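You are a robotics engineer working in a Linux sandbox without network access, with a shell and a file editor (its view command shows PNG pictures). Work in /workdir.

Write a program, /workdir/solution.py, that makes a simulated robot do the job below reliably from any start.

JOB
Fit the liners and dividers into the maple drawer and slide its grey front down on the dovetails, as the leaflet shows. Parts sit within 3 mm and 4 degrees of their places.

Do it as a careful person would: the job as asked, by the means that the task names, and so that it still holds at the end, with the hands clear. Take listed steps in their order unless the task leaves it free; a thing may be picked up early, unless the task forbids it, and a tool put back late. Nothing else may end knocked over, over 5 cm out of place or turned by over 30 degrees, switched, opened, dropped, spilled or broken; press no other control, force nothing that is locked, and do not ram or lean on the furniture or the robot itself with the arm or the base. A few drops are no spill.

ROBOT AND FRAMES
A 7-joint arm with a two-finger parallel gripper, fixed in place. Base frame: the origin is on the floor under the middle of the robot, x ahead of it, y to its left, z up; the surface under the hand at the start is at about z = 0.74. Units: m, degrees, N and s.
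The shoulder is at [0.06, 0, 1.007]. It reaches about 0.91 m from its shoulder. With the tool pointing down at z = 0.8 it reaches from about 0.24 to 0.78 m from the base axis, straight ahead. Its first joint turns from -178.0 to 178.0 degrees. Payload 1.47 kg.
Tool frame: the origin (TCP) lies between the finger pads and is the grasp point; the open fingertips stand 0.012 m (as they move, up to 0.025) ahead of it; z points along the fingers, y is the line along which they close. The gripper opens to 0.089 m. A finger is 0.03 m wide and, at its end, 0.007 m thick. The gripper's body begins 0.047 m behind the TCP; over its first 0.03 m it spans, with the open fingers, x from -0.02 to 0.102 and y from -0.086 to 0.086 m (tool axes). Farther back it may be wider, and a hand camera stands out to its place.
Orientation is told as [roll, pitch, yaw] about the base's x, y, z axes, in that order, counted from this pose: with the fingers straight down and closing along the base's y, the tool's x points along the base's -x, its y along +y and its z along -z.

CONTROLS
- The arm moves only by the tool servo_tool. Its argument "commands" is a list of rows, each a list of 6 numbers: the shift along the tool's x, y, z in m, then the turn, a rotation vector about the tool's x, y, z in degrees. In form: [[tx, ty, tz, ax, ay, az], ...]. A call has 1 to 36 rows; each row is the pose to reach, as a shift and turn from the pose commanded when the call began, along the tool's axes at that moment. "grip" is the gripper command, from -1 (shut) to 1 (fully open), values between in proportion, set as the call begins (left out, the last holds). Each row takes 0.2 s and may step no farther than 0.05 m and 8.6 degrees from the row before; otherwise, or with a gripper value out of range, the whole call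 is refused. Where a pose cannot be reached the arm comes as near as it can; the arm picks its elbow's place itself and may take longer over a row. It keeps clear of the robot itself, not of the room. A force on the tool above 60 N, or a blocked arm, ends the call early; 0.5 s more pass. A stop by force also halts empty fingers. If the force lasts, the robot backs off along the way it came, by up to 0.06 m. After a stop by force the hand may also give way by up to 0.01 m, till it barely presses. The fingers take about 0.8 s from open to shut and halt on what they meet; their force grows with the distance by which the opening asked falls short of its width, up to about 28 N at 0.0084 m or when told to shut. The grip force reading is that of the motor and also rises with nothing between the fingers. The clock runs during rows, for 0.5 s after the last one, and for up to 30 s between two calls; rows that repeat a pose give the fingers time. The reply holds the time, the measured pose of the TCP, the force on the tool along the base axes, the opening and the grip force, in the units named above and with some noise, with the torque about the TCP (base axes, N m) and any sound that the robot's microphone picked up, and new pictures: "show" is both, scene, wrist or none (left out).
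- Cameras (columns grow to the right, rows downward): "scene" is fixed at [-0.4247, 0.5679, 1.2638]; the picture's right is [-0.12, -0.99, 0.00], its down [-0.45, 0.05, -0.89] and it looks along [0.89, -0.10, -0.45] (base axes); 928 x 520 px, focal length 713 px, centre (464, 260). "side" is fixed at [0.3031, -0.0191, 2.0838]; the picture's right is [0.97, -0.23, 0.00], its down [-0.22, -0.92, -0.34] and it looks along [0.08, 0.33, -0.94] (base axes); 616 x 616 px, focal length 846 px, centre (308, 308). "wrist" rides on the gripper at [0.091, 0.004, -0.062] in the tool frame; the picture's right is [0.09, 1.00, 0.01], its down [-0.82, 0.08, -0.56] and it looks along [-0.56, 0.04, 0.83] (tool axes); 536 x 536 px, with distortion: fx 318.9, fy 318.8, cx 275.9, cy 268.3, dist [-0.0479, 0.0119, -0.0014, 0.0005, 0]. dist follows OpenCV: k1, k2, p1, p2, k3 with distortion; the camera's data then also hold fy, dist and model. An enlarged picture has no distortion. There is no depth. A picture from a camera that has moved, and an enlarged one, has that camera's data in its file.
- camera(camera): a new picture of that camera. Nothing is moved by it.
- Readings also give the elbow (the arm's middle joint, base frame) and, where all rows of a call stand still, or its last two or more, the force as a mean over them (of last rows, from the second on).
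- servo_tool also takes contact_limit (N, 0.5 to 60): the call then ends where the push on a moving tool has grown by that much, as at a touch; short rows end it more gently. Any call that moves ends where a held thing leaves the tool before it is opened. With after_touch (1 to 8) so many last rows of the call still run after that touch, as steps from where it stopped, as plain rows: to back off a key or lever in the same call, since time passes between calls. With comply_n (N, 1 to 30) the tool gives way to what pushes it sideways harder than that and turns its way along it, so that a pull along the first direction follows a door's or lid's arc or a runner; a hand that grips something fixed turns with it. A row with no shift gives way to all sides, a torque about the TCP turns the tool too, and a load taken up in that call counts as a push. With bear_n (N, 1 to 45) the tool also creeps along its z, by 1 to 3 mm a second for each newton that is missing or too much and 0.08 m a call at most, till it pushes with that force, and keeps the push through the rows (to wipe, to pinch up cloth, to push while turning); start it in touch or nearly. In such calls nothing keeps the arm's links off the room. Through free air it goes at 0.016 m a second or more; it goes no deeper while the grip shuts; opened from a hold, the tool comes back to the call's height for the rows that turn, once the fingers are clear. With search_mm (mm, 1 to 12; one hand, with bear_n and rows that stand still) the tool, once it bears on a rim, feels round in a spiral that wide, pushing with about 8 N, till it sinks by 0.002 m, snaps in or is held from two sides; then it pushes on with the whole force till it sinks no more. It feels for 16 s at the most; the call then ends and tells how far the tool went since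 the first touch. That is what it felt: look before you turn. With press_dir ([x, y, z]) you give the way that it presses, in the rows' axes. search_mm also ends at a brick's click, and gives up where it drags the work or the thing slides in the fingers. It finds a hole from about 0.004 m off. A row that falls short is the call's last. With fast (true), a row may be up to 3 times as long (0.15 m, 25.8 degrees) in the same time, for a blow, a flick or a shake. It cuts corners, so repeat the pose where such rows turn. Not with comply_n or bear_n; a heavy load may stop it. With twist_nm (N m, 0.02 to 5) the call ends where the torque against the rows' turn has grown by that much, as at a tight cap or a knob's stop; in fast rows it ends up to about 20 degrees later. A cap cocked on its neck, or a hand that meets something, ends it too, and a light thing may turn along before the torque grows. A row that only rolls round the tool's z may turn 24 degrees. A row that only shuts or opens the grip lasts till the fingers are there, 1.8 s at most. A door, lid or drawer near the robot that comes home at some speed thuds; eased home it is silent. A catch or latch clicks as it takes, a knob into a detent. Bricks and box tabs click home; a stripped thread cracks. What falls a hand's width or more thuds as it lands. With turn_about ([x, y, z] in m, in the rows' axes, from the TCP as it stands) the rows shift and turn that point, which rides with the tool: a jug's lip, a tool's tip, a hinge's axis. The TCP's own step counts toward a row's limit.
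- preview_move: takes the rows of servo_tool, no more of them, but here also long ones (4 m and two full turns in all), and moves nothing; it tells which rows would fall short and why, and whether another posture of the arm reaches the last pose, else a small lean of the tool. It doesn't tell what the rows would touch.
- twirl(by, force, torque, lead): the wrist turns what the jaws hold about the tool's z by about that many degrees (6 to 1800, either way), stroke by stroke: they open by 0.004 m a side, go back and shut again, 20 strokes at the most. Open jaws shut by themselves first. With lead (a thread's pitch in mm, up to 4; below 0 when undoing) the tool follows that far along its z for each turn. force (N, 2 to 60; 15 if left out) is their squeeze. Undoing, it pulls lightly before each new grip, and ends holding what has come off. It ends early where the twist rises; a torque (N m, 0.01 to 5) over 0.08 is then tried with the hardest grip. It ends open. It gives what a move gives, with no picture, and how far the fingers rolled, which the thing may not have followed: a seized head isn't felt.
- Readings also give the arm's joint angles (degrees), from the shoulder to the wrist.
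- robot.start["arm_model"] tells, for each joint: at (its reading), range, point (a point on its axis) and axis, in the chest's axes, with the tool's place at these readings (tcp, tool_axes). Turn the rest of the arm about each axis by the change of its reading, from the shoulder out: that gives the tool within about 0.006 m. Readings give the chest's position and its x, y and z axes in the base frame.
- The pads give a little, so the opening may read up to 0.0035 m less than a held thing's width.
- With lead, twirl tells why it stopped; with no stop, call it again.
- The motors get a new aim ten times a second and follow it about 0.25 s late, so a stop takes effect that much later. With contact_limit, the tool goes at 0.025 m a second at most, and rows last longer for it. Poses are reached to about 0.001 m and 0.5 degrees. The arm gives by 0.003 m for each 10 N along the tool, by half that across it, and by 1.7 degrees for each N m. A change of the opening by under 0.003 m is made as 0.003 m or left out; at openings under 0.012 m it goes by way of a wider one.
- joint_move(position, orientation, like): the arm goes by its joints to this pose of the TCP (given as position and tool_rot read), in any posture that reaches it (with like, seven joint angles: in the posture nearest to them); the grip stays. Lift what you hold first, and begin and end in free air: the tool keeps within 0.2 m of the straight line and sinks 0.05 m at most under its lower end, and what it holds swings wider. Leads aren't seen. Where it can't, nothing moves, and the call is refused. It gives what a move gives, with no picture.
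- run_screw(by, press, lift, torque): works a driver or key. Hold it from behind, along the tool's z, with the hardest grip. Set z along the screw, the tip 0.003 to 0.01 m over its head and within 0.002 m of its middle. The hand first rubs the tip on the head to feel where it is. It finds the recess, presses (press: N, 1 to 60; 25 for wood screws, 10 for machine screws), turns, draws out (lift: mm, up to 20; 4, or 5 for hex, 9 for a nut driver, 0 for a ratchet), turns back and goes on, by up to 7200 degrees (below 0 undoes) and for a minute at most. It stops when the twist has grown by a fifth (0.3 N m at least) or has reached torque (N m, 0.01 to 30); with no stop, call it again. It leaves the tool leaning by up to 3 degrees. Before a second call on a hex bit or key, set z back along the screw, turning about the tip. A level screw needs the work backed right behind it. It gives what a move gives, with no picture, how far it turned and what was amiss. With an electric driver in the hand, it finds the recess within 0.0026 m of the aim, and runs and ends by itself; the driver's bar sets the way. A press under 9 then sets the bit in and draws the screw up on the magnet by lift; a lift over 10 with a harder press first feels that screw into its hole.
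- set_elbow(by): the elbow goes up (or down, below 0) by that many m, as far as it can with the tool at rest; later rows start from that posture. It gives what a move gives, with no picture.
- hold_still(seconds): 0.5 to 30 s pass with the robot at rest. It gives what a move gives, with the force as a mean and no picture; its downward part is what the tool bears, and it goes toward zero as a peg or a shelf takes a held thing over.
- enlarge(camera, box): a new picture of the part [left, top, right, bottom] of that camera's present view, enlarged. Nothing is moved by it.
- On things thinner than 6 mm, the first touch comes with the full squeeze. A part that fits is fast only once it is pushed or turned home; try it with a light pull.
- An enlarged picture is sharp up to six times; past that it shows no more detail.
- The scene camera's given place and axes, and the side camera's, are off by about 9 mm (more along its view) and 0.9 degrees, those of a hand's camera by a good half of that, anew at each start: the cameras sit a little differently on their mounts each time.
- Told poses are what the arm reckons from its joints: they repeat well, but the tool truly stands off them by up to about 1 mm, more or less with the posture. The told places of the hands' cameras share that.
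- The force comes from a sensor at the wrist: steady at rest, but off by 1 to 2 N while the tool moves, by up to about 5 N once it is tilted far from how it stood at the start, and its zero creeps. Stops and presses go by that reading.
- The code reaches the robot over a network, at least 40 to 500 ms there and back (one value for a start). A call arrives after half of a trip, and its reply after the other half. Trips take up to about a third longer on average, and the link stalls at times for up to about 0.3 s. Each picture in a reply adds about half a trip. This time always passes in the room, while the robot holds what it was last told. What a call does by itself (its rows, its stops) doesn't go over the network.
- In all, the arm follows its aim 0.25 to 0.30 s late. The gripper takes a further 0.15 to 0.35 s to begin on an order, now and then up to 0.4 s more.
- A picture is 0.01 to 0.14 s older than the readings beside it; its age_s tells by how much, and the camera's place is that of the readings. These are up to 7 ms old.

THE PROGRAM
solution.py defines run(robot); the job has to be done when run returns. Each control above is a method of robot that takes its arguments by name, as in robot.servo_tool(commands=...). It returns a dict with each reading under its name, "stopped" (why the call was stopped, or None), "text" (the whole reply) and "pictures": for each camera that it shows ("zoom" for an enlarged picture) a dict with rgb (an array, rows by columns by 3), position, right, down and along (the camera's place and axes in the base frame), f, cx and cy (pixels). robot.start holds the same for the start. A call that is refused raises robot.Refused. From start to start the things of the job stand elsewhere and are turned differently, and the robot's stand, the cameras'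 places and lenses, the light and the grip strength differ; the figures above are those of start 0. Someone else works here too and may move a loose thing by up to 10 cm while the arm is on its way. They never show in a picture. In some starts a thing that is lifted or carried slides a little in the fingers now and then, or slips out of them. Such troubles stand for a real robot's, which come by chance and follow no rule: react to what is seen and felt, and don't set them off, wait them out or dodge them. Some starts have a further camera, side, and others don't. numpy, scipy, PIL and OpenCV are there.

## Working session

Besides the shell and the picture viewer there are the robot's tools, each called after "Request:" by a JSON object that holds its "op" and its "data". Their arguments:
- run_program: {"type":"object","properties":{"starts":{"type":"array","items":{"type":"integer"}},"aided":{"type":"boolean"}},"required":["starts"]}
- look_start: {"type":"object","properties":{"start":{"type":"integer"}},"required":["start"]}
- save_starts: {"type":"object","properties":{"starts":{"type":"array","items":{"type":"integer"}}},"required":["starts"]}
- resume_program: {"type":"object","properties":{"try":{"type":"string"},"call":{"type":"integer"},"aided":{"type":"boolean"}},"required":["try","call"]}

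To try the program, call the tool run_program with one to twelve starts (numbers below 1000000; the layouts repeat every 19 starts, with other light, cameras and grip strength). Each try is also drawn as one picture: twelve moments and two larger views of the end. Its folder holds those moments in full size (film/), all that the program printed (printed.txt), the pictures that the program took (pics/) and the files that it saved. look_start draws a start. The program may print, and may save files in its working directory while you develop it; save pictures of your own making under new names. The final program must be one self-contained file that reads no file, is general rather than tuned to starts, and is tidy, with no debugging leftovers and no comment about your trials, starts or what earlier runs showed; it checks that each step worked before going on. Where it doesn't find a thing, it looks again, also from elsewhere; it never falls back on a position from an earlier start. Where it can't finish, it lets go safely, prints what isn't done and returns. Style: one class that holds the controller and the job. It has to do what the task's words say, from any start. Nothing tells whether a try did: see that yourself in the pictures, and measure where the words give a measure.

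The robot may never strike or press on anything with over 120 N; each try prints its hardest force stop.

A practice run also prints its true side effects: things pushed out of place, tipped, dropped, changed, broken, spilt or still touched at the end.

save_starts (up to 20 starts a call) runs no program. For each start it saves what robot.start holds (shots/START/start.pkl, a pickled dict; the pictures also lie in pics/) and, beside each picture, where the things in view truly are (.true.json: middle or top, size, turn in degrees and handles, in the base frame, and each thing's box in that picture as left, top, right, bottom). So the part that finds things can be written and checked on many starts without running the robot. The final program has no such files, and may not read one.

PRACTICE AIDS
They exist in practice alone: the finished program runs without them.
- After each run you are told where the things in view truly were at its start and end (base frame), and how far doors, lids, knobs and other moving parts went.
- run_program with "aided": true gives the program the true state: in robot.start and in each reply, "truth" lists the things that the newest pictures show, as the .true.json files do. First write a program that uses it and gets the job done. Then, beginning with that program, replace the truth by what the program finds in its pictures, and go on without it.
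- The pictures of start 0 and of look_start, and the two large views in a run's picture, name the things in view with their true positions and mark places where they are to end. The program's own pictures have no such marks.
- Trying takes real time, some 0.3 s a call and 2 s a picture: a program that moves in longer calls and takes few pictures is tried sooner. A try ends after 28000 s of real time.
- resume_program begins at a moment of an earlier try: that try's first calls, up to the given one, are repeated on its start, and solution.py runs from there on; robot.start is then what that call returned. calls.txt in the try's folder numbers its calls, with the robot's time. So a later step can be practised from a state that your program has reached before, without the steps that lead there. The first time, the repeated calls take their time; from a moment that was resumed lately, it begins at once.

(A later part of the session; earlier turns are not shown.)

```bash
cd /workdir && cat dev/p6_run.py && cat dev/p3_survey.py
```

```text
    # The job

    def planned_seat(self, step):
        """The pose in the shell's frame that a step of the leaflet gives its part."""
        kind, x, y, yaw = step
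        top = SIZES["front"][2] - SHELL_HEIGHT if kind == "front" else -SUNK
        return shift(*(self.scale * np.array([x, y, top]))) @ turn(z=yaw)

    def steps_left(self):
        return [step for step in STEPS if all(part.step != step for part in self.fitted())]

    def clearance(self, pose, edges):
        """How far an outline at this pose stays from the boards' racks and from the leaflet."""
        points = apply(pose, chop(edges, 5, 0)[:, 0] * self.scale)
        plate = self.scale * np.array(RACK_BLOCKS["board"][0])[[1, 3]]
        gaps = [(np.abs(apply(inv(self.slot(part)), points)[:, :2]) - plate).max(axis=1).min()
                for part in self.parts if part.kind in BOARDS]
        return min(*gaps, 4 - apply(inv(self.leaflet), points)[:, 0].max())

    def wall_hold(self):
        """A tool pose on the middle of one of the shell's walls."""
        heights = cv2.dilate(self.relief(), np.ones((3, 3)))
        walls = [self.shell @ turn(z=side) @ shift(0, (out - WALL / 2) * self.scale)
                 for side, out in zip(range(0, 360, 90), 2 * (SHELL_Y, SHELL_X))]

        def cost(tool):
            return self.posture(tool)[1] + 1000 * (not self.has_room(heights, tool, WALL + 10))
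        return min((wall @ turn(z=way) @ TOOL_DOWN for wall in walls for way in (0, 180)), key=cost)

    def make_room(self):
        """Slides the empty shell a little if the front would come down on a rack."""
        def room(shell):
            return self.clearance(shell @ self.planned_seat(STEPS[-1]), outline("front"))

        def merit(offset):
            shell = self.shell @ offset
            gap = min(room(shell), self.clearance(shell, rim_edges()) + 3, 8)
            return 5 * gap - norm(untwist(offset) * (1, 1, 1, 3, 3, 3))

        print('room', room(self.shell))  # DBG
        if room(self.shell) > 2.5:
            return
        steps = product(range(-20, 21, 4), repeat=3)
        offset = max((shift(x, y) @ turn(z=yaw / 2) for x, y, yaw in steps), key=merit)
        tool = self.wall_hold()
        print(' slide', untwist(offset), untwist(inv(self.bench) @ tool)[:3])  # DBG
        self.travel(shift(z=45) @ tool, grip=grip(WALL + 10))
        self.lower(tool[2, 3], self.poise(self.aim), 2, 3)
        self.clasp(self.shell, WALL * self.scale)
        self.shell = self.shell @ offset
        self.move(self.shell @ inv(self.held), step=1, rest=0, contact_limit=12)
        print(' slid', self.reply['stopped'], self.wrench)  # DBG
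        self.let_go()
        self.watch_shell()

    def assemble(self):
        """Works through the leaflet.  After a setback, it tidies up and starts the step afresh."""
        setbacks, part = 0, None
        while steps := self.steps_left():
            try:
                if self.held is not None:
                    self.put_back(part)
                if setbacks:
                    self.inspect()
                for part in self.parts:
                    if part.astray:
                        self.retrieve(part)
                if not self.fitted():
                    self.make_room()
                part, hold, planned = self.choose(steps[0][0], self.planned_seat(steps[0]))
                part.step = steps[0]
                self.install(part, hold, planned)
                self.confirm([part] if steps[1:] else self.parts)
                setbacks = 0
            except RuntimeError:
                print(' SETBACK', sys.exc_info()[1], apply(inv(self.bench), self.tool[:3, 3]), self.reply['time'], 'call', self.robot.n)  # DBG
                setbacks += 1
                if setbacks == 8:
                    raise

    def retire(self):
        """Sets down whatever is still held, and takes the hand clear."""
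        if self.held is not None:
            self.lower(self.shell[2, 3] - SHELL_HEIGHT * self.scale, self.feel(self.aim), 3.5, 3)
            self.let_go()
        if self.shell is not None:
            self.rise()

    def run(self):
        """Does the job, or as much of it as it can, and says what is left."""
        try:
            self.survey()
            self.assemble()
        except (RuntimeError, LookupError, ValueError, cv2.error, self.robot.Refused) as error:
            print(traceback.format_exc()[-600:])  # DBG
            print(f"Stopped: {error}.")
            print("Not fitted:", ", ".join(step[0] for step in self.steps_left()))
        with suppress(RuntimeError, self.robot.Refused):
            self.retire()

    # Finding the kit

    def find_shell(self):
        """Looks down where the scene camera points, then to either side.  Gives the shots."""
        scene = self.describe(self.robot.start["pictures"]["scene"]).told
        rim = TABLE + SHELL_HEIGHT
        focus = scene[:3, 3] + scene[:3, 2] * (rim - scene[2, 3]) / scene[2, 2]
        for side in (0, 35, -35, 70, -70, 15, -15, 105, -105):
            bearing = heading(focus) + side
            place = apply(turn(z=bearing), [640, 0, rim + 470])
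            if not self.swing(self.viewpoint(place, bearing, 8)):
                continue
            shot, frame = self.snap(), turn(z=bearing) @ shift(500, 0, rim)
            matches = self.search([shot], rim_edges(), frame, (220, 320), np.arange(0, 180, 3), 3.0,
                                  scales=np.arange(0.91, 1.1, 0.02))
            score, self.shell, self.scale = self.match_rim(shot, matches[0][1], (0, 90))
            print('shell', score, untwist(self.shell), self.scale)  # DBG
            if score > 0.3:
                shots = self.circle_shell()
                if len(shots) > 3 and self.calibrate(shots):
                    return [shot] + shots
        raise LookupError("the drawer shell was not found")

    def match_rim(self, shot, pose, quarters):
        """The best match of the rim near a pose, or near that pose turned by these angles."""
        turns = np.add.outer(quarters, np.arange(-2.1, 2.2, 0.7)).ravel()
        scales = np.arange(0.87, 1.12, 0.008)
        return self.search([shot], rim_edges(), pose, 32, turns, 1.2, scales)[0]

    def circle_shell(self):
        """Pictures of the rim from all round."""
        centre, shots = self.shell[:3, 3], []
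        for side, out, across, height, lean in CIRCLE:
            bearing = heading(centre) + side
            place = centre + apply(turn(z=bearing), [out, across, height])
            if self.swing(self.viewpoint(place, bearing, lean)):
                shots.append(self.snap())
        return shots

    def calibrate(self, shots):
        """Fits the camera's true seat, the shell's pose and the scale to the rim.

        Tells whether the rim's edges agree with them.
        """
        corners, pieces = sides(rectangle(SHELL_X, SHELL_Y))[:, 0], chop(rim_edges(), 20, 14)
        ways = [[self.match_rim(shot, self.shell, (way,)) for shot in shots] for way in (0, 90)]
        matches = max(ways, key=lambda found: sum(match[0] for match in found))
        seen = [pixels(shot, apply(inv(shot.told @ self.correction) @ pose, corners * scale))
                for shot, (_, pose, scale) in zip(shots, matches)]

        def unpack(x):
            return twist(x[:6]), shift(*x[6:9]) @ turn(z=x[9]), x[10]

        def prior(x):
            return [x[:3] / 8, x[3:6] / 0.8]

        def corner_misses(x):
            correction, shell, scale = unpack(x)
            placed = apply(shell, corners * scale)
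            return np.concatenate(prior(x) + [
                (pixels(shot, apply(inv(shot.told @ correction), placed)) - at).ravel()
                for shot, at in zip(shots, seen)])

        def edge_misses(x):
            correction, shell, scale = unpack(x)
            placed = apply(shell, pieces * scale)
            return np.concatenate(prior(x) + [
                self.misses(shot, shot.told @ correction, placed[found], rays[found])
                for shot, (found, rays, _) in zip(shots, traces)])

        x = np.r_[untwist(self.correction), self.shell[:3, 3], heading(matches[0][1][:3, 0]), 1.0]
        fit = least_squares(corner_misses, x, loss="soft_l1", x_scale="jac")
        for reach in (3.0, 2.0, 1.5):
            self.correction, self.shell, self.scale = unpack(fit.x)
            expected = apply(self.shell, pieces * self.scale)
            traces = [self.trace(shot, expected, reach) for shot in shots]
            fit = least_squares(edge_misses, fit.x, loss="cauchy", f_scale=0.4, x_scale="jac")
        self.correction, self.shell, self.scale = unpack(fit.x)
        print('cal', np.round([m[0] for m in matches], 2), fit.x.round(3), len(fit.fun), np.median(np.abs(fit.fun)))  # DBG
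        agree = self.refine(shots, rim_edges(), self.shell, (1, 1, 0, 0, 0, 0.5))[1]
        print('agree', agree)  # DBG
        self.calibrated = agree > 0.7
        if not self.calibrated:
            self.correction = np.eye(4)
        return self.calibrated

    def orient_shell(self, shots):
        """The shell's pose, turned so that the dovetails, with their shaded flanks, are at -y."""
        points = self.scale * np.array([
            [[(side * (SHELL_X - WALL / 2 - inward), -SHELL_Y - out, -1.5) for out in (2, 3, 4)]
             for inward in (0, 6.3)] for side in (1, -1)])

        def shade(frame):
            colours = np.array([self.colours(shot, apply(frame, points)) for shot in shots])
            light = np.log(colours.mean(axis=(3, 4)) + 20)
            print('dovetails', np.nanmedian(light[..., 0] - light[..., 1]))  # DBG
            return np.nanmedian(np.append(light[..., 0] - light[..., 1], 0))
        return max((self.shell, self.shell @ turn(z=180)), key=shade)

    def bench_frame(self, shots):
        """A frame at the shell whose x runs the way of the racked boards, away from the robot."""
        frame = shift(*self.shell[:3, 3]) @ turn(z=heading(self.shell[:3, 3]))
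        frame = frame @ shift(z=RACK + (HEIGHT - SHELL_HEIGHT) * self.scale)
        x, y = np.meshgrid(2.0 * np.arange(-100, 101), 2.0 * np.arange(-200, 201))
        beside = (np.hypot(x, y) > 190) & (np.abs(x) < 0.6 * np.abs(y))
        votes = np.zeros(180)
        for shot in shots:
            view = np.log(self.plan_view(shot, frame, (100, 200), 2.0).mean(axis=2) + 20)
            view = cv2.GaussianBlur(view, (5, 5), 1.0)
            slope = np.nan_to_num(cv2.Scharr(view, -1, 1, 0) + 1j * cv2.Scharr(view, -1, 0, 1)) ** 2
            slope = (cv2.blur(slope.real, (9, 9)) + 1j * cv2.blur(slope.imag, (9, 9)))[beside]
            votes += np.histogram(wrap(2 * np.angle(slope, deg=True)) / 4, 180, (-45, 45),
                                  weights=np.sqrt(np.abs(slope)))[0]
        return frame @ turn(z=gaussian_filter1d(votes, 2, mode="wrap").argmax() / 2 - 44.75)

    def find_leaflet(self, shots):
        """The frame in the middle of the leaflet's foot, where wood gives way to white paper."""
        matches = []
        for angle in range(-10, 11, 2):
            frame = self.bench @ shift(190, 0, -RACK - HEIGHT * self.scale) @ turn(z=angle)
            views = np.log([self.plan_view(shot, frame, (40, 200), 2.0) + 20 for shot in shots])
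            pale = views[..., 2] - views[..., 0]
            step = np.nan_to_num(pale[..., 4:] - pale[..., :-4]).clip(-0.2, 0.2).sum(axis=0)
            step = cv2.blur(step, (1, int(LEAFLET[1] / 2)), borderType=cv2.BORDER_CONSTANT)
            _, score, _, (x, y) = cv2.minMaxLoc(step)
            matches.append((score, frame @ shift(2.0 * (x - 38), 2.0 * (y - 200))))
        return ranked(matches)[0][1]

    def matches_apart(self, areas, edges, turns, count, taken):
        """The best matches (score, pose, shots) that lie clear of each other and of taken places.

        A taken place is given as its pose, its half length and the gap to keep beside it.
        """
        half, found = edges.max(), []
        matches = [(score, pose, shots) for frame, shots in areas for score, pose, _ in
                   self.search(shots, edges, frame, (230 - half, 150), turns, 0.8, count=40)]
        for score, pose, shots in ranked(matches):
            if all((np.abs((inv(other) @ pose)[:2, 3]) > (x + half - 5, y)).any()
                   for other, x, y in taken):
                found.append((score, pose, shots))
                taken = taken + [(pose, half, 18)]
                if len(found) == count:
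                    return found
        raise LookupError("not all of the parts were found")

    def find_front(self, areas):
        """Finds the front, which may stand on a rack's plate or on the table."""
        top, turns = (SIZES["front"][2] - HEIGHT) * self.scale, np.arange(-3, 3.1, 0.5)
        matches = []
        for (frame, shots), lower in product(areas, (0, RACK)):
            plane = frame @ shift(z=top - lower)
            score, pose, _ = self.search(shots, outline("front"), plane, (130, 150), turns, 1.2)[0]
            matches.append((score, pose, shots))
        return "front", *ranked(matches)[0][1:]

    def identify(self, shots, pose, kind):
        """How well a board at about this pose matches a kind, and its pose as that kind."""
        turns = (0, 180) if kind != "cross divider" else (0,)
        return self.search(shots, outline(kind), pose, (30, 1), turns, 0.5)[0][:2]

    def find_boards(self, areas, taken):
        """Finds the liners and the longer dividers, and tells them apart by their grooves."""
        bar, turns = sides(rectangle(100, THICK / 2))[::2], np.arange(-2, 2.1, 0.5)
        named, table = [], []
        for _, pose, shots in self.matches_apart(areas, bar, turns, len(BOARDS) + 4, taken):
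            pose = self.refine(shots, bar, pose, (0, 2, 1, 0, 0, 1))[0]
            options = {kind: self.identify(shots, pose, kind) for kind in set(BOARDS)}
            best = max(options, key=lambda kind: options[kind][0])
            agree = self.refine(shots, outline(best), options[best][1], (2, 2, 2, 0, 0, 2))[1]
            named.append([(kind, options[kind][1], shots) for kind in BOARDS])
            table.append([options[kind][0] + agree for kind in BOARDS])
        print('table', np.max(table, 1).round(2))  # DBG
        rows, columns = linear_sum_assignment(table, maximize=True)
        return [named[row][column] for row, column in zip(rows, columns)]

    def find_shorts(self, areas, taken):
        """Finds the short dividers, preferring matches that stand in one row."""
        def merit(four):
            across = [(inv(self.bench) @ pose)[1, 3] for _, pose, _ in four]
            out_of_row = np.abs(across - np.median(across)) > 10
            return sum(match[0] for match in four) - 0.2 * out_of_row.sum()

        kind = "short divider"
        matches = self.matches_apart(areas, outline(kind), np.arange(-4, 4.1, 2), 8, taken)
        print('shorts', np.round([m[0] for m in matches], 2), np.round(sorted(merit(f) for f in combinations(matches, 4))[-2:], 2))  # DBG
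        return [(kind, *match[1:]) for match in max(combinations(matches, 4), key=merit)]

    def sort_out(self, areas):
        """Finds the parts in areas, each given as its frame and its shots.  The front comes last.

        A loose part stands at its pose, unless it is astray.  A fitted one has a seat in the shell.
        """
        front = self.find_front(areas)
        boards = self.find_boards(areas, [(front[1], 100, 36)])
        taken = [(front[1], 100, 45)] + [(pose, 100, 18) for _, pose, _ in boards]
        parts = []
        for kind, pose, shots in boards + self.find_shorts(areas, taken) + [front]:
            pose, agree = self.refine(shots, outline(kind), pose, (2, 2, 2, 0, 0, 2), (3, 2, 1.2))
            print('  part', kind, untwist(inv(self.bench) @ pose)[[0, 1, 2, 5]], round(agree, 2))  # DBG
            parts.append(SimpleNamespace(kind=kind, pose=pose, home=pose, astray=agree < 0.8,
                                         step=None, planned=None, seat=None, in_place=False))
        return parts

    def orient_front(self, shots, pose):
        """The front's pose, turned so that its black handle is at -y."""
        bars = self.scale * np.array([[(x + aside, *HANDLE[1:]) for x in np.linspace(-12, 12, 9)]
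                                      for aside in (0, -45, 45)])

        def contrast(frame):
            points, ratios = apply(frame, bars), []
            for shot in shots:
                light = np.log(self.colours(shot, points).mean(axis=(1, 2)) + 20)
                hidden = self.screened(shot, points, [("front", frame)])
                if np.isfinite(light).all() and not hidden.any():
                    ratios.append(light[1:].min() - light[0])
            print('handle', np.round(ratios, 2))  # DBG
            return np.mean(ratios) if ratios else 0.2
        return max((pose, pose @ turn(z=180)), key=contrast)

    def survey(self):
        """Finds the shell and the parts.  If one is in doubt, it looks from other places, too."""
        self.move(shift(z=max(0, TABLE + 380 - self.aim[2, 3])) @ self.aim, grip=-0.9)
        shots = self.find_shell()
        self.shell = self.orient_shell(shots[1:])
        self.bench = self.last_seen = self.bench_frame(shots[:2]) @ shift(25)
        self.leaflet = self.find_leaflet(shots)
        areas = [(self.bench @ shift(y=270 * side), []) for side in (1, -1)]
        for x, z in ((25, 230), (-50, 280)):
            spots = np.array([(-x, -70, z), (x, -15, z), (-x, 40, z), (x, 95, z)])
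            for (frame, shots), side in zip(areas, (1, -1)):
                shots += self.views(frame, spots * (1, side, 1), (130, 100))
            self.parts = self.sort_out(areas)
            if not any(part.astray for part in self.parts):
                break
        front = self.parts[-1]
        front.pose = self.orient_front([shot for _, shots in areas for shot in shots], front.pose)
```

```bash
cd /workdir && cat dev/off.py && cat dev/spy.py && ls /tmp/sw_* | wc -l && ls /tmp/sw_02* 2>/dev/null; ls runs | tail -45 | tr '\n' ' '; cat dev/t_reach.py; cat /tmp/ts.sh
```

```text
import sys,time,glob; sys.path.insert(0,'/workdir/dev')
from util import *
from lib import *
from mont import mont
np.set_printoptions(precision=2,suppress=True,linewidth=200)
def load(run):
    D=pickle.load(open(f'/workdir/runs/{run}/log.pkl','rb'))
    j=DrawerFitter.__new__(DrawerFitter); vars(j).update(D['state']); j.robot=SimpleNamespace(start=D['start'])
    return j,D
def shots(j,D,tag,kind=('wrist','zoom')):
    out=[]
    for t,n,k,r in D['log']:
        if r and 'position' in r: j.read(r)
        if t==tag and r: out+=[j.develop(p) for c,p in r.get('pictures',{}).items() if c in kind]
    return out
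def u8(a,g=1): return (255*(np.nan_to_num(a).clip(0,255)/255)**g).astype('uint8')
def truth_pose(t,s):
    P=shift(t['centre'][0]*1000,t['centre'][1]*1000,t['foot_top_z'][1]*1000)@turn(z=t['yaw'])
    if 'shell' in t['name']: P=P@shift(0,4.4*s)
    if 'front' in t['name']: P=P@shift(0,13.6*s)
    return P
def load2(run):
    f=open(f'/workdir/runs/{run}/log.pkl','rb'); st=pickle.load(f); L=[]
    while True:
        try: L.append(pickle.load(f))
        except Exception: break
    return st,L
def at(st,L,n):
    """controller as it stood after call n"""
    j=DrawerFitter(SimpleNamespace(start=st)); vars(j).update(L[min(n+1,len(L)-1)][4]); return j
def pic(st,L,n):
    j=at(st,L,n); return j.develop(list(L[n][3]['pictures'].values())[0])
def calls(L,a=0,b=None):
    for n,(t,c,k,r,s) in list(enumerate(L))[a:b]:
        if r and 'position' in r: print(n,t.replace('/rows','').replace('fit/',''),len(k.get('commands',[])),'t',r['time'],'z',round(r['position'][2]*1000,1),'o',round(r['opening']*1000,1),'g',r['grasp_force'],'F',r.get('mean force',r['contact_force']),(r['stopped'] or '')[:90],r.get('sound',''))
        else: print(n,t,c)
def draw(j,shot,items,up=1,g=0.8):
    im=u8(shot.image,g); im=cv2.resize(im,None,fx=up,fy=up,interpolation=cv2.INTER_CUBIC)
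    for edges,col in items:
        for a,b in chop(edges,2.0,0):
            p=(pixels(shot,apply(inv(shot.told@j.correction),a))+0.5)*up-0.5
            if np.abs(p).max()<5000: cv2.circle(im,tuple(np.round(p*16).astype(int).tolist()),12,col,-1,cv2.LINE_AA,4)
    return im
def fall(name):
    D=pickle.load(open(f'/workdir/falls/{name}.pkl','rb')); j=DrawerFitter(SimpleNamespace(start=D['start'])); vars(j).update(D['state'])
    for s in D['far']+D['near']: s.image=s.image.astype(np.float32)
    for k,p in enumerate(j.parts):
        if not hasattr(p,'home'): p.home=p.pose
        p.astray = k==D['i'] or k in D['gone']
    j.leaflet=pickle.load(open('/workdir/dev/leaflets.pkl','rb'))[name.rsplit('_',1)[0]]; j.robot.n=0
    return j,j.parts[D['i']],D
FALLS=sorted(f.split('/')[-1][:-4] for f in glob.glob('/workdir/falls/*.pkl'))
def state(name):
    s0,s=pickle.load(open(f'/workdir/states/{name}.pkl','rb')); j=DrawerFitter(SimpleNamespace(start=s0)); vars(j).update(s); j.robot.n=0
    for p in j.parts:
        if not hasattr(p,'home'): p.home=p.pose; p.astray=False
    if getattr(j,'leaflet',None) is None: j.leaflet=pickle.load(open('/workdir/dev/leaflets.pkl','rb')).get(name.replace('start',''))
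    return j
STATES=sorted((f.split('/')[-1][:-4] for f in glob.glob('/workdir/states/*.pkl')),key=lambda n:int(n.split('start')[1])%19)
def head(run,n):
    f=open(f'/workdir/runs/{run}/log.pkl','rb'); st=pickle.load(f); return st,[pickle.load(f) for _ in range(n)]
def hunt(name):
    D=pickle.load(open(f'/workdir/hunts/{name}.pkl','rb')); j=DrawerFitter(SimpleNamespace(start=D['start'])); vars(j).update(D['state']); j.robot.n=0
    for s in D['shots']: s.image=s.image.astype(np.float32)
    return j,j.parts[D['i']],D,D['shots'] if D['kind']=='far' else D['shots'][1::2]
HUNTS=sorted(f.split('/')[-1][:-4] for f in glob.glob('/workdir/hunts/*.pkl'))


import sys, pickle, time, os, builtins, traceback, copy
LOG = open('log.txt', 'w')
def print(*a): builtins.print(*a, file=LOG, flush=True)
np.set_printoptions(precision=2, suppress=True, linewidth=200)
def STATE(j): return copy.deepcopy({k: v for k, v in vars(j).items() if k not in ('robot', 'reply', 'lens', 'mounts', 'insert')})
class Spy:
    def __init__(s, r): s._r = r; s.start = r.start; s.Refused = r.Refused; s.log = []; s.j = None; s.out = open('log.pkl', 'wb'); pickle.dump(r.start, s.out); s.n = 0
    def __getattr__(s, n):
        def f(**k):
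            tag = '/'.join(fr.name for fr in traceback.extract_stack()[:-1] if hasattr(DrawerFitter, fr.name))
            st = STATE(s.j) if s.j else None
            try: r = getattr(s._r, n)(**k)
            except s.Refused as e:
                print('REFUSED', tag, n, str(e)[:150]); pickle.dump((tag, n, k, None, st), s.out); s.n += 1; raise
            pickle.dump((tag, n, k, r, st), s.out); s.out.flush(); s.n += 1
            return r
        return f
56
/tmp/sw_020_start38.pkl
/tmp/sw_020_start39.pkl
/tmp/sw_020_start40.pkl
/tmp/sw_020_start41.pkl
/tmp/sw_020_start42.pkl
/tmp/sw_020_start43.pkl
/tmp/sw_020_start44.pkl
/tmp/sw_020_start46.pkl
/tmp/sw_020_start47.pkl
/tmp/sw_020_start48.pkl
/tmp/sw_020_start49.pkl
/tmp/sw_020_start7.pkl
/tmp/sw_022_start61.pkl
/tmp/sw_022_start62.pkl
/tmp/sw_022_start63.pkl
/tmp/sw_022_start64.pkl
/tmp/sw_022_start65.pkl
/tmp/sw_022_start66.pkl
/tmp/sw_022_start67.pkl
/tmp/sw_022_start68.pkl
017_start7 019_start0 019_start1 019_start10 019_start11 019_start12 019_start14 019_start2 019_start5 019_start6 019_start7 019_start8 019_start9 020_start38 020_start39 020_start40 020_start41 020_start42 020_start43 020_start44 020_start46 020_start47 020_start48 020_start49 020_start7 021_start50 021_start51 021_start52 021_start53 021_start54 021_start55 021_start56 021_start57 021_start58 021_start59 021_start60 021_start61 022_start61 022_start62 022_start63 022_start64 022_start65 022_start66 022_start67 022_start68 import sys,os,copy; sys.path.insert(0,'/workdir/dev')
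from off import *
import lib,traceback
lib.print=lambda *a: None
class Dry(DrawerFitter):
    def note(s,pose):
        J,a=s.posture(pose); tag='/'.join(fr.name for fr in traceback.extract_stack()[:-2] if hasattr(DrawerFitter, fr.name))
        s.rec.append((a,tag,J.round().astype(int).tolist(),bool(s.near_leaflet(pose)))); s.aim=s.tool=pose; s.joints=J
    def move(s,*poses,**k):
        for p in poses: s.note(p)
        return True
    def rows(s,poses,**k): s.aim=s.tool=poses[-1]; return True
    def swing(s,p): s.note(p); return True
    def snap(s): return SimpleNamespace(told=s.tool@s.mount,tool=s.tool)
    def refine(s,shots,edges,pose,*a): return pose,1.0
    def lower(s,floor,zero,limit,pace): s.note(shift(z=floor-s.aim[2,3])@s.aim); return limit in (2.5,7,1.5)
    def clasp(s,pose,w): s.held=inv(s.aim)@pose; s.width=w
seen={}
for f in STATES:
    seen[int(f.split('start')[1])%19]=f
for lay in (sorted(seen) if sys.argv[1]=='x' else eval(sys.argv[1]))[int(sys.argv[2])::2]:
    j0=state(seen[lay]); j0.__class__=Dry; worst=[]
    if j0.leaflet is None: print(lay,'no leaflet'); continue
    slots=[p for p in j0.parts if abs((inv(j0.parts[-1].home)@p.home)[1,3])>36 or p.kind=='front']
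    for step in STEPS:
        for p in slots:
            if (p.kind in BOARDS and step[0] in BOARDS) or p.kind==step[0]:
                for way in (0,180):
                    j=copy.copy(j0); j.rec=[]; j.held=None
                    q=SimpleNamespace(kind=step[0],pose=p.home@turn(z=way),home=p.home,seat=None)
                    j.parts=[q] if q.kind=='front' else [q,SimpleNamespace(kind='front',pose=j0.parts[-1].home,seat=None)]
                    j.aim=j.tool=j.shell@shift(z=160)@TOOL_DOWN
                    part,hold,pl=j.choose(step[0],j.planned_seat(step)); j.install(part,hold,pl); j.press_home(part,pl); j.rise()
                    worst+=[(round(r[0]),step[0][:5],*r[1:]) for r in j.rec]
    print('%02d'%lay,max(worst),'| minj4',min(w[3][3] for w in worst),'max',max(w[3][3] for w in worst),'j7',max(abs(w[3][6]) for w in worst),'leaf',sorted({(w[1],w[2].split('/')[-2:][0]) for w in worst if w[4]}),flush=True)
    for w in sorted({(w[3][3],w[1],w[2],tuple(w[3])) for w in worst})[:5]: print('%02d  '%lay,w)
cd /workdir; dev/build.sh tail_run.py /tmp/x.py
export OMP_NUM_THREADS=1; (python3 dev/${2:-t_spot.py} $1 0 > /tmp/o0 2>&1 & python3 dev/${2:-t_spot.py} $1 1 > /tmp/o1 2>&1; wait); grep -q Traceback /tmp/o0 /tmp/o1 && tail -n 5 /tmp/o0 /tmp/o1 || sort /tmp/o0 /tmp/o1
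```

```bash
cd /workdir && cat dev/p5_stray.py
```

```text
    # Finding a part that has gone astray

    def place(self, part):
        """A part's pose, whether it is loose or fitted."""
        return part.pose if part.seat is None else self.shell @ part.seat

    def cells(self, points):
        """Where points lie on a height map."""
        return (points[..., :2] - self.bench[:2, 3]) / MAP_CELL + MAP_SIZE / 2

    def above(self, heights, points):
        """How far points lie above a height map."""
        x, y = np.moveaxis((self.cells(points) + 0.5).astype(int).clip(0, MAP_SIZE - 1), -1, 0)
        return points[..., 2] - heights[y, x]

    def slot(self, part):
        """The frame on the floor of a part's slot, in the middle of its rack."""
        boards = [other.home for other in self.parts if other.kind in BOARDS]
        mates = sorted((inv(part.home) @ boards)[:, :2, 3], key=lambda mate: abs(mate[1]))
        middle = np.median([x for x, _ in mates[:4]])
        return part.home @ shift(middle, 0, -2 * self.half(part.kind)[2])

    def relief(self):
        """A height map of the table, the shell, the racks and the parts whose places are known."""
        handle = self.place(self.parts[-1]) @ shift(0, *(self.scale * np.array(HANDLE[1:])))
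        blocks = [(self.shell, block) for block in SHELL_BLOCKS]
        blocks.append((handle, (0, HANDLE[0], 0, 8, 5)))
        for part in self.parts:
            slot, (length, thickness, _) = self.slot(part), SIZES[part.kind]
            blocks += [(slot, block) for block in RACK_BLOCKS.get(part.kind, RACK_BLOCKS["board"])]
            if not part.astray:
                blocks.append((self.place(part), (0, length / 2, 0, thickness / 2, 0)))
        tops = []
        for frame, (x0, x1, y0, y1, z) in blocks:
            corners = self.scale * np.array([(x0, y0, z), (x1, y0, z), (x1, y1, z), (x0, y1, z)])
            tops += [apply(frame, corners * (u, v, 1)) for u, v in product((1, -1), repeat=2)]
        table = self.shell[2, 3] - SHELL_HEIGHT * self.scale
        heights = np.full((MAP_SIZE, MAP_SIZE), table, np.float32)
        for top in sorted(tops, key=lambda top: top[0, 2]):
            cv2.fillConvexPoly(heights, np.round(self.cells(top)).astype(np.int32), top[0, 2])
        return heights

    def horizon(self, heights, eye):
        """The map of the lowest heights that are in sight of a place and clear of known things."""
        heights = cv2.dilate(heights, np.ones((3, 3))) + 2
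        lowest = heights
        for share in np.arange(0.01, 0.3, 0.01):
            matrix = np.c_[(1 - share) * np.eye(2), share * self.cells(eye)]
            nearer = cv2.warpAffine(heights, matrix, heights.shape, flags=cv2.WARP_INVERSE_MAP)
            lowest = np.maximum(lowest, (nearer - share * eye[2]) / (1 - share))
        return lowest.astype(np.float32)

    def known_edges(self, shot):
        """The pieces of edge that the shell and the parts in known places may show in a shot."""
        parts = [(part.kind, self.place(part)) for part in self.parts if not part.astray]
        bodies = [(self.shell, prism(rim_edges(), HEIGHT + SUNK))]
        bodies += [(pose, prism(outline(kind), SIZES[kind][2])) for kind, pose in parts]
        pieces = np.concatenate([apply(pose, chop(edges, 16, 0) * self.scale)
                                 for pose, edges in bodies])
        return pieces[~self.screened(shot, pieces.mean(axis=1), parts, -1)]

    @staticmethod
    def straight_edges(shot):
        """The ends of the clear straight edges in a picture, the longest first."""
        layers = cv2.split((255 * (np.nan_to_num(shot.image) / 255) ** 0.6).astype(np.uint8))
        detector = cv2.createLineSegmentDetector(cv2.LSD_REFINE_STD, 0.8, 0.8, 0.8)
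        found = [detector.detect(layer)[0] for layer in layers[::2]]
        found = [lines.reshape(-1, 2, 2) for lines in found if lines is not None]
        ends = np.concatenate([[np.eye(2)]] + found)
        along = ends[:, 1:] - ends[:, :1]
        length = norm(along[:, 0], axis=1)
        spots = ends[:, :1] + np.linspace(0, 1, 9)[:, None] * along
        across = 2 * along[..., ::-1] * (1, -1) / length[:, None, None]
        left, right = (cv2.remap(shot.image, np.float32(spots + side), None, cv2.INTER_LINEAR) + 20
                       for side in (across, -across))
        contrast = np.abs(np.log(left.mean(axis=1) / right.mean(axis=1))).max(axis=1)
        x, y = ends.mean(axis=1).astype(int).clip(0, shot.size - 1).T
        clear = shot.valid[y, x] & (contrast > CONTRAST) & (length > 7)
        return ends[clear][np.argsort(-length[clear])]

    def sketch(self, shot, heights):
        """Adds to a shot what it can see, its straight edges, and the distance to unknown ones."""
        shot.camera = shot.told @ self.correction
        shot.horizon = self.horizon(heights, shot.camera[:3, 3])
        finite = np.uint8(np.isfinite(shot.image[..., 0]))
        shot.valid = cv2.erode(finite, np.ones((7, 7)), borderValue=0) > 0
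        ends = self.straight_edges(shot)
        known = pixels(shot, apply(inv(shot.camera), self.known_edges(shot)))
        pixel = (shot.camera[2, 3] - self.shell[2, 3]) / shot.focal[0]
        found, shot.known = np.zeros((2, DIRECTIONS, *shot.valid.shape), np.uint8)
        for layers, lines, width in ((found, ends, 1), (shot.known, known, int(2 / pixel) + 1)):
            for (a, b), k in product(lines, (0, 1)):
                layer = layers[int(heading(b - a) % 180 * DIRECTIONS / 180 + k) % DIRECTIONS]
                cv2.line(layer, *np.round([a, b]).astype(int).tolist(), 1, width)
        shot.gaps = np.float16([pixel * cv2.distanceTransform(layer, cv2.DIST_L2, 3).clip(0, 99)
                                for layer in np.uint8(found <= shot.known)])
        shot.lines = rays_through(shot, ends[:400]) @ shot.camera[:3, :3].T

    def support(self, shots, pieces, blur, facing=lambda eye: 1.0):
        """In what share of the sketched shots each piece of edge shows, and in what it should."""
        middle, along = pieces.mean(axis=-2), unit(pieces[..., 1, :] - pieces[..., 0, :])
        total, count = 0.0, 0.0
        for shot in shots:
            eye, ends = shot.camera[:3, 3], pixels(shot, apply(inv(shot.camera), pieces))
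            x, y = np.moveaxis((ends.mean(axis=-2) + 0.5).astype(int).clip(0, shot.size - 1), -1, 0)
            angle = heading(np.moveaxis(ends[..., 1, :] - ends[..., 0, :], -1, 0))
            spot = np.round(angle * DIRECTIONS / 180).astype(int) % DIRECTIONS, y, x
            broadside = np.minimum(3 * (1 - (along * unit(middle - eye)).sum(axis=-1) ** 2), 1)
            in_sight = self.above(shot.horizon, middle) > 0
            due = facing(eye) * broadside * in_sight * (1 - 0.7 * shot.known[spot])
            closeness = np.exp(-0.5 * (np.float32(shot.gaps[spot]) / blur) ** 2)
            total = total + due * shot.valid[y, x] * closeness
            count = count + due * np.maximum(shot.valid[y, x], 0.2)
        return total / len(shots), count / len(shots)

    def strange_lines(self, shots, longest):
        """Straight edges in space that belong to nothing known, the clearest first."""
        lines, span = [np.empty((0, 2, 3))], SHELL_HEIGHT + 5 + self.headroom
        for a, b in combinations(shots, 2):
            eye, normals = a.camera[:3, 3], np.cross(b.lines[:, 0], b.lines[:, 1])
            depth = (normals @ (b.camera[:3, 3] - eye)) / (a.lines @ normals.T + 1e-12)
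            ends = eye + np.moveaxis(depth, 2, 0)[..., None] * a.lines
            length = norm(ends[:, :, 1] - ends[:, :, 0], axis=-1)
            sight = ends.mean(axis=2) - b.camera[:3, 3]
            between = (np.cross(b.lines[:, :1], sight) * np.cross(sight, b.lines[:, 1:])).sum(-1)
            low = (np.abs(ends[..., 2] - self.shell[2, 3]) < span).all(axis=-1)
            lines.append(ends[(between > 0) & low & (length > 20) & (length < longest + 5)])
        lines = np.concatenate(lines)
        lines = lines[~self.by_leaflet(lines.mean(axis=1), 3)]
        along = lines[:, 1:] - lines[:, :1]
        points = lines[:, :1] + np.linspace(0, 1, 7)[:, None] * along
        total, count = self.support(shots, np.stack([points[:, :-1], points[:, 1:]], axis=2), 0.8)
        scores = total.sum(axis=1) / (count.sum(axis=1) + 2) * norm(along[:, 0], axis=1) ** 0.1
        return lines[best_apart(scores, lines.mean(axis=1), 6, 60)]

    def evidence(self, shots, kind, poses, pieces, blur):
        """The support for pieces of a part's edges at each pose of its middle, and their places."""
        middle = pieces.mean(axis=1)
        outward = np.sign(middle) * (np.abs(middle) > self.half(kind) - 0.01)
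        turns, places = poses[:, :3, :3], poses[:, None, :3, 3]

        def facing(eye):
            """An edge between two faces that are both in sight counts for less."""
            faces = (((eye - places) @ turns - middle) * outward > 0).sum(axis=-1)
            return np.array([0, 1, 0.4])[faces]

        placed = pieces.reshape(-1, 3) @ turns.transpose(0, 2, 1) + places
        placed = placed.reshape(len(poses), -1, 2, 3)
        return *self.support(shots, placed, blur, facing), placed.mean(axis=2)

    def rate(self, shots, heights, kind, poses, blur):
        """How well the shots bear out all four sides of a part, for each pose of its middle."""
        pieces, half = wire_frame(kind) * self.scale, self.half(kind)
        total, count, points = self.evidence(shots, kind, poses, pieces, blur)
        rims = np.transpose([way * pieces[..., axis].mean(axis=1) > half[axis] - 0.01
                             for axis, way in product((0, 2), (1, -1))])
        rims = rims / rims.sum(axis=0)
        shares = (total @ rims + 0.05) / (count @ rims + 0.1)
        clear = self.above(heights, points)
        buried = ((clear < -3) | self.by_leaflet(points, -4)).mean(axis=1)
        afloat = np.clip(clear.min(axis=1) - 6, 0, 20)
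        return np.exp(np.log(shares).mean(axis=1)) - 2 * buried - 0.02 * afloat

    def polish(self, shots, heights, kind, pose, blurs):
        """Improves a pose of a part's middle, round by round.  Gives its rating and the pose."""
        rng, length = np.random.default_rng(0), SIZES[kind][0]
        spread = np.diag([length / 40, 0.6, 0.6, 2, 80 / length, 80 / length]) ** 2 * blurs[0] ** 2
        for blur in blurs:
            steps = rng.multivariate_normal(np.zeros(6), spread, 100)
            poses = pose @ np.array([twist(step) for step in steps])
            best = steps[np.argsort(-self.rate(shots, heights, kind, poses, blur))[:12]]
            pose, spread = pose @ twist(best.mean(axis=0)), (spread + best.T @ best / len(best)) / 2
        return self.rate(shots, heights, kind, pose[None], blurs[-1])[0], pose

    def poses_along(self, kind, a, b):
        """Poses of a part's middle at which one of its long edges runs through two points."""
        (x, y, z), length = self.half(kind), norm(b - a)
        slope = np.degrees(np.arcsin((a - b)[2] / length))
        frame = shift(*(a + b) / 2) @ turn(z=heading(b - a)) @ turn(y=slope)
        rolls = [turn(x=roll) @ shift(0, side, z) for roll in range(0, 360, 6) for side in (y, -y)]
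        slides = np.linspace(-1, 1, 3 + int((2 * x - length) / 25)) * (x - length / 2)
        return np.concatenate([frame @ shift(slide) @ rolls for slide in slides])

    def spot(self, shots, kind):
        """The likeliest poses of a stray part's middle, with their ratings, the best first."""
        heights = self.relief()
        for shot in shots:
            self.sketch(shot, heights)
        heights, guesses = cv2.erode(heights, np.ones((5, 5))), []
        for a, b in self.strange_lines(shots, 2 * self.half(kind)[0]):
            poses = self.poses_along(kind, a, b)
            scores = self.rate(shots, heights, kind, poses, 2.0)
            guesses.append((scores.max(), poses[scores.argmax()]))
        rough, fine = np.geomspace(2.5, 0.8, 12), np.geomspace(2, 0.8, 20)
        guesses = [self.polish(shots, heights, kind, pose, rough)
                   for _, pose in ranked(guesses)[:20]]
        quarters = (0, 90) if kind == "short divider" else (0,)
        guesses += [self.polish(shots, heights, kind, pose @ turn(y=quarter), fine)
                    for _, pose in ranked(guesses)[:3] for quarter in quarters]
        return ranked(guesses)

    def right_way_up(self, shots, kind, pose):
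        """The pose of a divider's middle, turned over if its notches show on the wrong edge."""
        if kind not in NOTCHES:
            return pose
        places, edge = NOTCHES[kind]
        _, y, z = self.half(kind) * (1, 1, edge)
        cuts = self.scale * np.add.outer(places, (-GROOVE / 2, GROOVE / 2)).ravel()
        cheek = [(y, 0), (y, z), (-y, z), (-y, 0)]
        lines = np.concatenate([sides(cheek, x)[:3, :, [2, 0, 1]] for x in cuts])
        poses = np.array([pose, pose @ turn(x=180)])
        total, count, _ = self.evidence(shots, kind, poses, chop(lines, 12, 1), 1.0)
        print(' way up', (total - 0.4 * count).sum(axis=1))  # DBG
        return poses[(total - 0.4 * count).sum(axis=1).argmax()]

    def examine(self, kind, pose):
        """Looks closely from all round at a part with its middle here.  Gives rating and pose."""
        shots = self.views(level(pose), AROUND, (self.half(kind)[0] + 25, 50))[1::2]
        score, pose = (self.spot(shots, kind) + [(0.0, pose)])[0]
        print(' examine', round(score, 2), untwist(inv(self.bench) @ pose), 'call', self.robot.n)  # DBG
        return score, self.right_way_up(shots, kind, pose)

    def hunt(self, kind):
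        """Searches outward from where a part was last.  Yields likely poses of its middle."""
        first, doubtful = (inv(self.bench) @ self.last_seen)[:2, 3], []
        others = product((-90, 90), range(-450, 451, 180))
        for x, y in [first] + sorted(others, key=lambda spot: norm(spot - first)):
            guesses = self.spot(self.views(self.bench @ shift(x, y, -20), AROUND, (125, 125)), kind)
            guesses = [guess for guess in guesses if guess[0] > 0.45]
            places = np.array([pose[:3, 3] for _, pose in guesses])
            for k in best_apart(np.array([score for score, _ in guesses]), places, 40, 2):
                print(' guess', (round(x), round(y)), round(guesses[k][0], 2), untwist(inv(self.bench) @ guesses[k][1]))  # DBG
                score, pose = self.examine(kind, guesses[k][1])
                if score > 0.65:
                    yield pose
                elif score > 0.56:
                    doubtful.append((score, pose))
        if doubtful:
            yield ranked(doubtful)[0][1]

    # Standing a stray part up again

    def free_slots(self, part):
        """The empty slots in which the hand has room, the nearest to a part's own first."""
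        slots = [self.slot(other) for other in self.parts
                 if other.kind in BOARDS and (other is part or other.seat is not None)]
        loose = [other.pose for other in self.parts if other is not part and other.seat is None]
        slots = [slot for slot in slots if not self.crowded(slot)
                 and all(abs((inv(slot) @ pose)[1, 3]) > 15 for pose in loose)]
        return sorted(slots, key=lambda slot: norm((slot - part.home)[:3, 3]))

    def stands(self, part):
        """Poses of a part's middle on the racks: upright ones, ones on its end, and flat ones."""
        x, y, z = self.half(part.kind)
        short = part.kind == "short divider"
        posts, post_height = ((0,), 0) if short else ((-62, 62), POST)
        ways_up = (0,) if part.kind in NOTCHES else (0, 180)
        upright = [shift(z=z) @ turn(x=tip) for tip in ways_up]
        on_end = [shift(at * self.scale, 0, x) @ turn(y=tip) for at in posts for tip in (90, -90)]
        flat = [shift(z=y + post_height * self.scale) @ turn(x=tip) for tip in (90, -90)]
        floors = [slot @ turn(z=way) for slot in self.free_slots(part)[:4]
                  for way in range(0, 360, 45 if short else 180)]
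        return [[floor @ pose for floor in floors for pose in poses]
                for poses in (upright, on_end, flat)]

    def has_room(self, heights, tool, opening):
        """Whether the hand, opened this far, is clear of all that is known on its way to a pose."""
        points = hand(round(opening))
        return all(self.above(heights, apply(tool @ shift(z=-back), points)).min() > 0
                   for back in (0, BACK / 2, BACK))

    def in_reach(self, tool):
        """Whether the arm can come down to a pose in one easy posture."""
        poses = tool, shift(z=60) @ tool @ shift(z=-BACK), self.overhead(tool, HIGH)
        joints, awkward = zip(*(self.posture(pose) for pose in poses))
        return (max(awkward) < 40 and awkward[0] < 15 and np.ptp(joints, axis=0).max() < 130
                and not any(self.near_leaflet(pose) for pose in poses))

    def hold_costs(self, kind, spots, facing):
        """How poor a hold is at each spot on a part: too little pad on it, or the hand's body."""
        pad = list(product(np.arange(-14, 15, 2.0), [0], np.arange(-14, 22.1, 1.5)))
        touching = (np.abs(spots[:, None] + apply(facing, pad)) < self.half(kind)).all(axis=2)
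        costs = 1000 / (3.0 * touching.sum(axis=1) + 1)
        wood = (wire_frame(kind).reshape(-1, 3) * self.scale - spots[:, None]) @ facing[:3, :3]
        for low, high in np.array(BODY_BOXES):
            costs += 100 * ((wood > low - 8) & (wood < high + 8)).all(axis=2).any(axis=1)
        return costs

    def holds(self, heights, kind, middle, play):
        """Yields ways to take a part here: cost, the tool's pose on its middle, and the width held.

        The fingers must have room when they are open by play more than that width.
        """
        frames = turn(), turn(x=90), turn(y=90) @ turn(x=90)
        for frame, angle, way in product(frames, range(0, 360, 15), (0, 180)):
            facing = frame @ turn(y=angle) @ turn(z=way)
            (x, y, z), lean = np.abs(self.half(kind) @ frame[:3, :3]), tilt(middle @ facing)
            if 2 * y > 60 or lean > 56 or not self.in_reach(middle @ facing):
                continue
            for along in np.linspace(-x, x, 7 + int(x / 10)):
                tips = apply(frame, [(along, 0, deep) for deep in np.arange(-z - 12, z + 12)])
                spots = tips - 22 * facing[:3, 2]
                costs = self.hold_costs(kind, spots, facing) + (along / 25) ** 2 + (lean / 25) ** 2
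                for k in np.argsort(costs)[:np.sum(costs < 35)]:
                    hold = shift(*spots[k]) @ facing
                    if self.has_room(heights, middle @ hold, 2 * y + play):
                        yield costs[k], hold, 2 * y
                        break

    def transfers(self, heights, kind, middle, goals, play):
        """Yields the goals to which a part can be carried, easiest first, with hold and width."""
        options = [(cost + (tilt(goal @ hold) / 25) ** 2, k, hold, width)
                   for cost, hold, width in self.holds(heights, kind, middle, play)
                   for k, goal in enumerate(goals) if tilt(goal @ hold) < 80]
        served = set()
        for _, k, hold, width in sorted(options, key=lambda option: option[0]):
            if (k not in served and self.has_room(heights, shift(z=-4) @ goals[k] @ hold, width + 8)
                    and self.in_reach(goals[k] @ hold) and self.in_reach(middle @ hold)):
                served.add(k)
                yield goals[k], hold, width

    def plans(self, heights, kind, middle, stages, play=6):
        """Yields lists of transfers that take a part to a goal of each stage in turn."""
        for first in islice(self.transfers(heights, kind, middle, stages[0], play), 12):
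            for rest in self.plans(heights, kind, first[0], stages[1:]) if stages[1:] else [[]]:
                yield [first] + rest

    def plan_rescue(self, heights, part, middle, play=6):
        """The fewest transfers that stand a part upright, or none at all."""
        upright, on_end, flat = self.stands(part)
        for stages in [upright], [on_end, upright], [flat, upright], [flat, on_end, upright]:
            for plan in self.plans(heights, part.kind, middle, stages, play):
                return plan
        return []

    def drags(self, heights, kind, middle):
        """Yields the shifts that are open to a fallen part, short and edgewise ones first."""
        wood = apply(middle, wire_frame(kind) * self.scale)
        ground = cv2.erode(heights, np.ones((7, 7)))
        lowest = min(self.above(ground, wood).min(), 0) - 3
        bounds = np.maximum(np.abs(apply(inv(self.bench), middle[:3, 3])) + 1, (110, 350, 0))
        ways = [(level(middle) @ turn(z=way))[:3, 0] for way in range(0, 360, 45)]
        drags = [length * way for length in (20, 45, 75, 110) for way in ways]
        drags.sort(key=lambda drag: norm(drag) + 150 * abs(unit(drag) @ middle[:3, 1]))
        for drag in drags:
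            swept = np.array([wood + share * drag for share in np.linspace(0, 1, 20)])
            end = apply(inv(self.bench), middle[:3, 3] + drag)
            if (self.above(ground, swept).min() > lowest and (np.abs(end) < bounds).all()
                    and not self.by_leaflet(wood + drag, 0).any()):
                yield drag

    def touchdown(self, heights, kind, middle, drag):
        """A pose of the shut fingers on a part, near its middle, with room all along a shift."""
        wood = apply(middle, list(product(*(np.linspace(-h, h, int(h)) for h in self.half(kind)))))
        frame = shift(*middle[:3, 3]) @ turn(z=heading(drag))
        rolls = [turn(z=roll) @ TOOL_DOWN for roll in (0, 180, 90, 270)]
        rolls = [roll for roll in rolls if self.in_reach(shift(z=FINGERTIP) @ frame @ roll)]
        spots = sorted(product(range(0, 81, 8), range(-21, 22, 3)), key=norm)
        for spot, roll in product(spots, rolls):
            tool = frame @ shift(*spot) @ roll
            x, y, z = apply(inv(tool), wood).T
            under = z[(np.abs(x) < 11) & (np.abs(y) < 3)]
            if len(under):
                tool = tool @ shift(z=under.min() + 2 - FINGERTIP)
                path = [shift(*(share * drag)) @ tool for share in np.linspace(0, 1, 9)]
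                if (all(self.has_room(heights, pose, 0) for pose in path)
                        and self.in_reach(tool) and self.in_reach(path[-1])):
                    return tool
        return None

    def nudge(self, heights, part, middle):
        """Draws a part to where the fingers can get round it.  Tells whether it found a way."""
        for drag in self.drags(heights, part.kind, middle):
            tool = self.touchdown(heights, part.kind, middle, drag)
            if tool is not None and self.plan_rescue(heights, part, shift(*drag) @ middle):
                break
        else:
            return False
        print(' nudge', (drag @ self.bench[:3, :3])[:2].round(), 'call', self.robot.n)  # DBG
        self.travel(shift(z=40) @ tool, HIGH, grip=-0.97)
        zero, strokes = self.poise(self.aim), int(norm(drag) / 15)
        stroke = shift(*(drag / strokes))
        for _ in range(strokes):
            if not (self.lower(tool[2, 3] - 6, zero, 4, 1.5)
                    and self.move(stroke @ self.aim, step=3, rest=0, contact_limit=8)):
                break
        self.last_seen = self.tool
        self.move(shift(z=50) @ self.aim)
        return True

    def reach_for(self, heights, tool, width):
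        """Takes the open fingers round a fallen part.  Where they are stopped, they draw back."""
        play = next((gap for gap in (36, 20, 12) if self.has_room(heights, tool, width + gap)), 6)
        back = tool @ shift(z=-BACK)
        self.travel(shift(z=40) @ back, HIGH, grip=grip(width + play))
        if self.move(back, step=4, rest=0, contact_limit=8):
            zero = self.poise(back)
            for _ in range(5):
                if (self.move(tool, step=2.5, rest=0, contact_limit=3)
                        or norm((self.feel(self.aim) - zero)[:3]) > 1.5):
                    break
        print(' approach', round(tilt(tool)), play, round(width), 'short', round(norm((self.aim - tool)[:3, 3]), 1), self.joints, 'call', self.robot.n)  # DBG
        if norm((self.aim - tool)[:3, 3]) > 4:
            self.move(self.aim @ shift(z=-BACK))
            return False
        if not np.allclose(self.aim, tool):
            self.feel(self.aim @ shift(z=-1.5))
        return True

    def carry(self, kind, middle, goal):
        """Carries the held part from one pose of its middle to another, or else back."""
        self.move(shift(z=55) @ self.aim, step=4)
        try:
            self.set_down(goal, HIGH)
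            middle = goal
        finally:
            if self.held is not None:
                self.set_down(middle, HIGH)
            top = apply(middle, wire_frame(kind) * self.scale)[..., 2].max()
            self.headroom = max(top - self.shell[2, 3] - 50, 0.0)

    def stand_up(self, part, middle):
        """Stands a fallen part on a rack, or draws it into the open.  Tells whether it could."""
        heights = cv2.dilate(self.relief(), np.ones((3, 3))) + 0.5
        plan = (self.plan_rescue(heights, part, middle)
                or self.plan_rescue(heights, part, middle, play=-2))
        for goal, hold, width in plan:
            if not self.reach_for(heights, middle @ hold, width):
                break
            self.clasp(middle, width)
            self.carry(part.kind, middle, goal)
            middle = goal
            if goal is plan[-1][0]:
                part.pose = level(goal) @ shift(z=self.half(part.kind)[2])
                return True
        return self.nudge(heights, part, middle)

    def retrieve(self, part):
        """Finds a part that has gone astray and, if it has fallen, stands it on a rack again.

        The fingers can't span the front when it lies flat, so that is only looked for in its rack.
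        """
        for _ in range(6):
            if self.locate(part):
                return
            if part.kind != "front":
                self.set_grip(THICK)
                if not any(self.stand_up(part, middle) for middle in self.hunt(part.kind)):
                    break
                self.watch_shell()
        raise LookupError(f"a {part.kind} has fallen and could not be stood up again")
```

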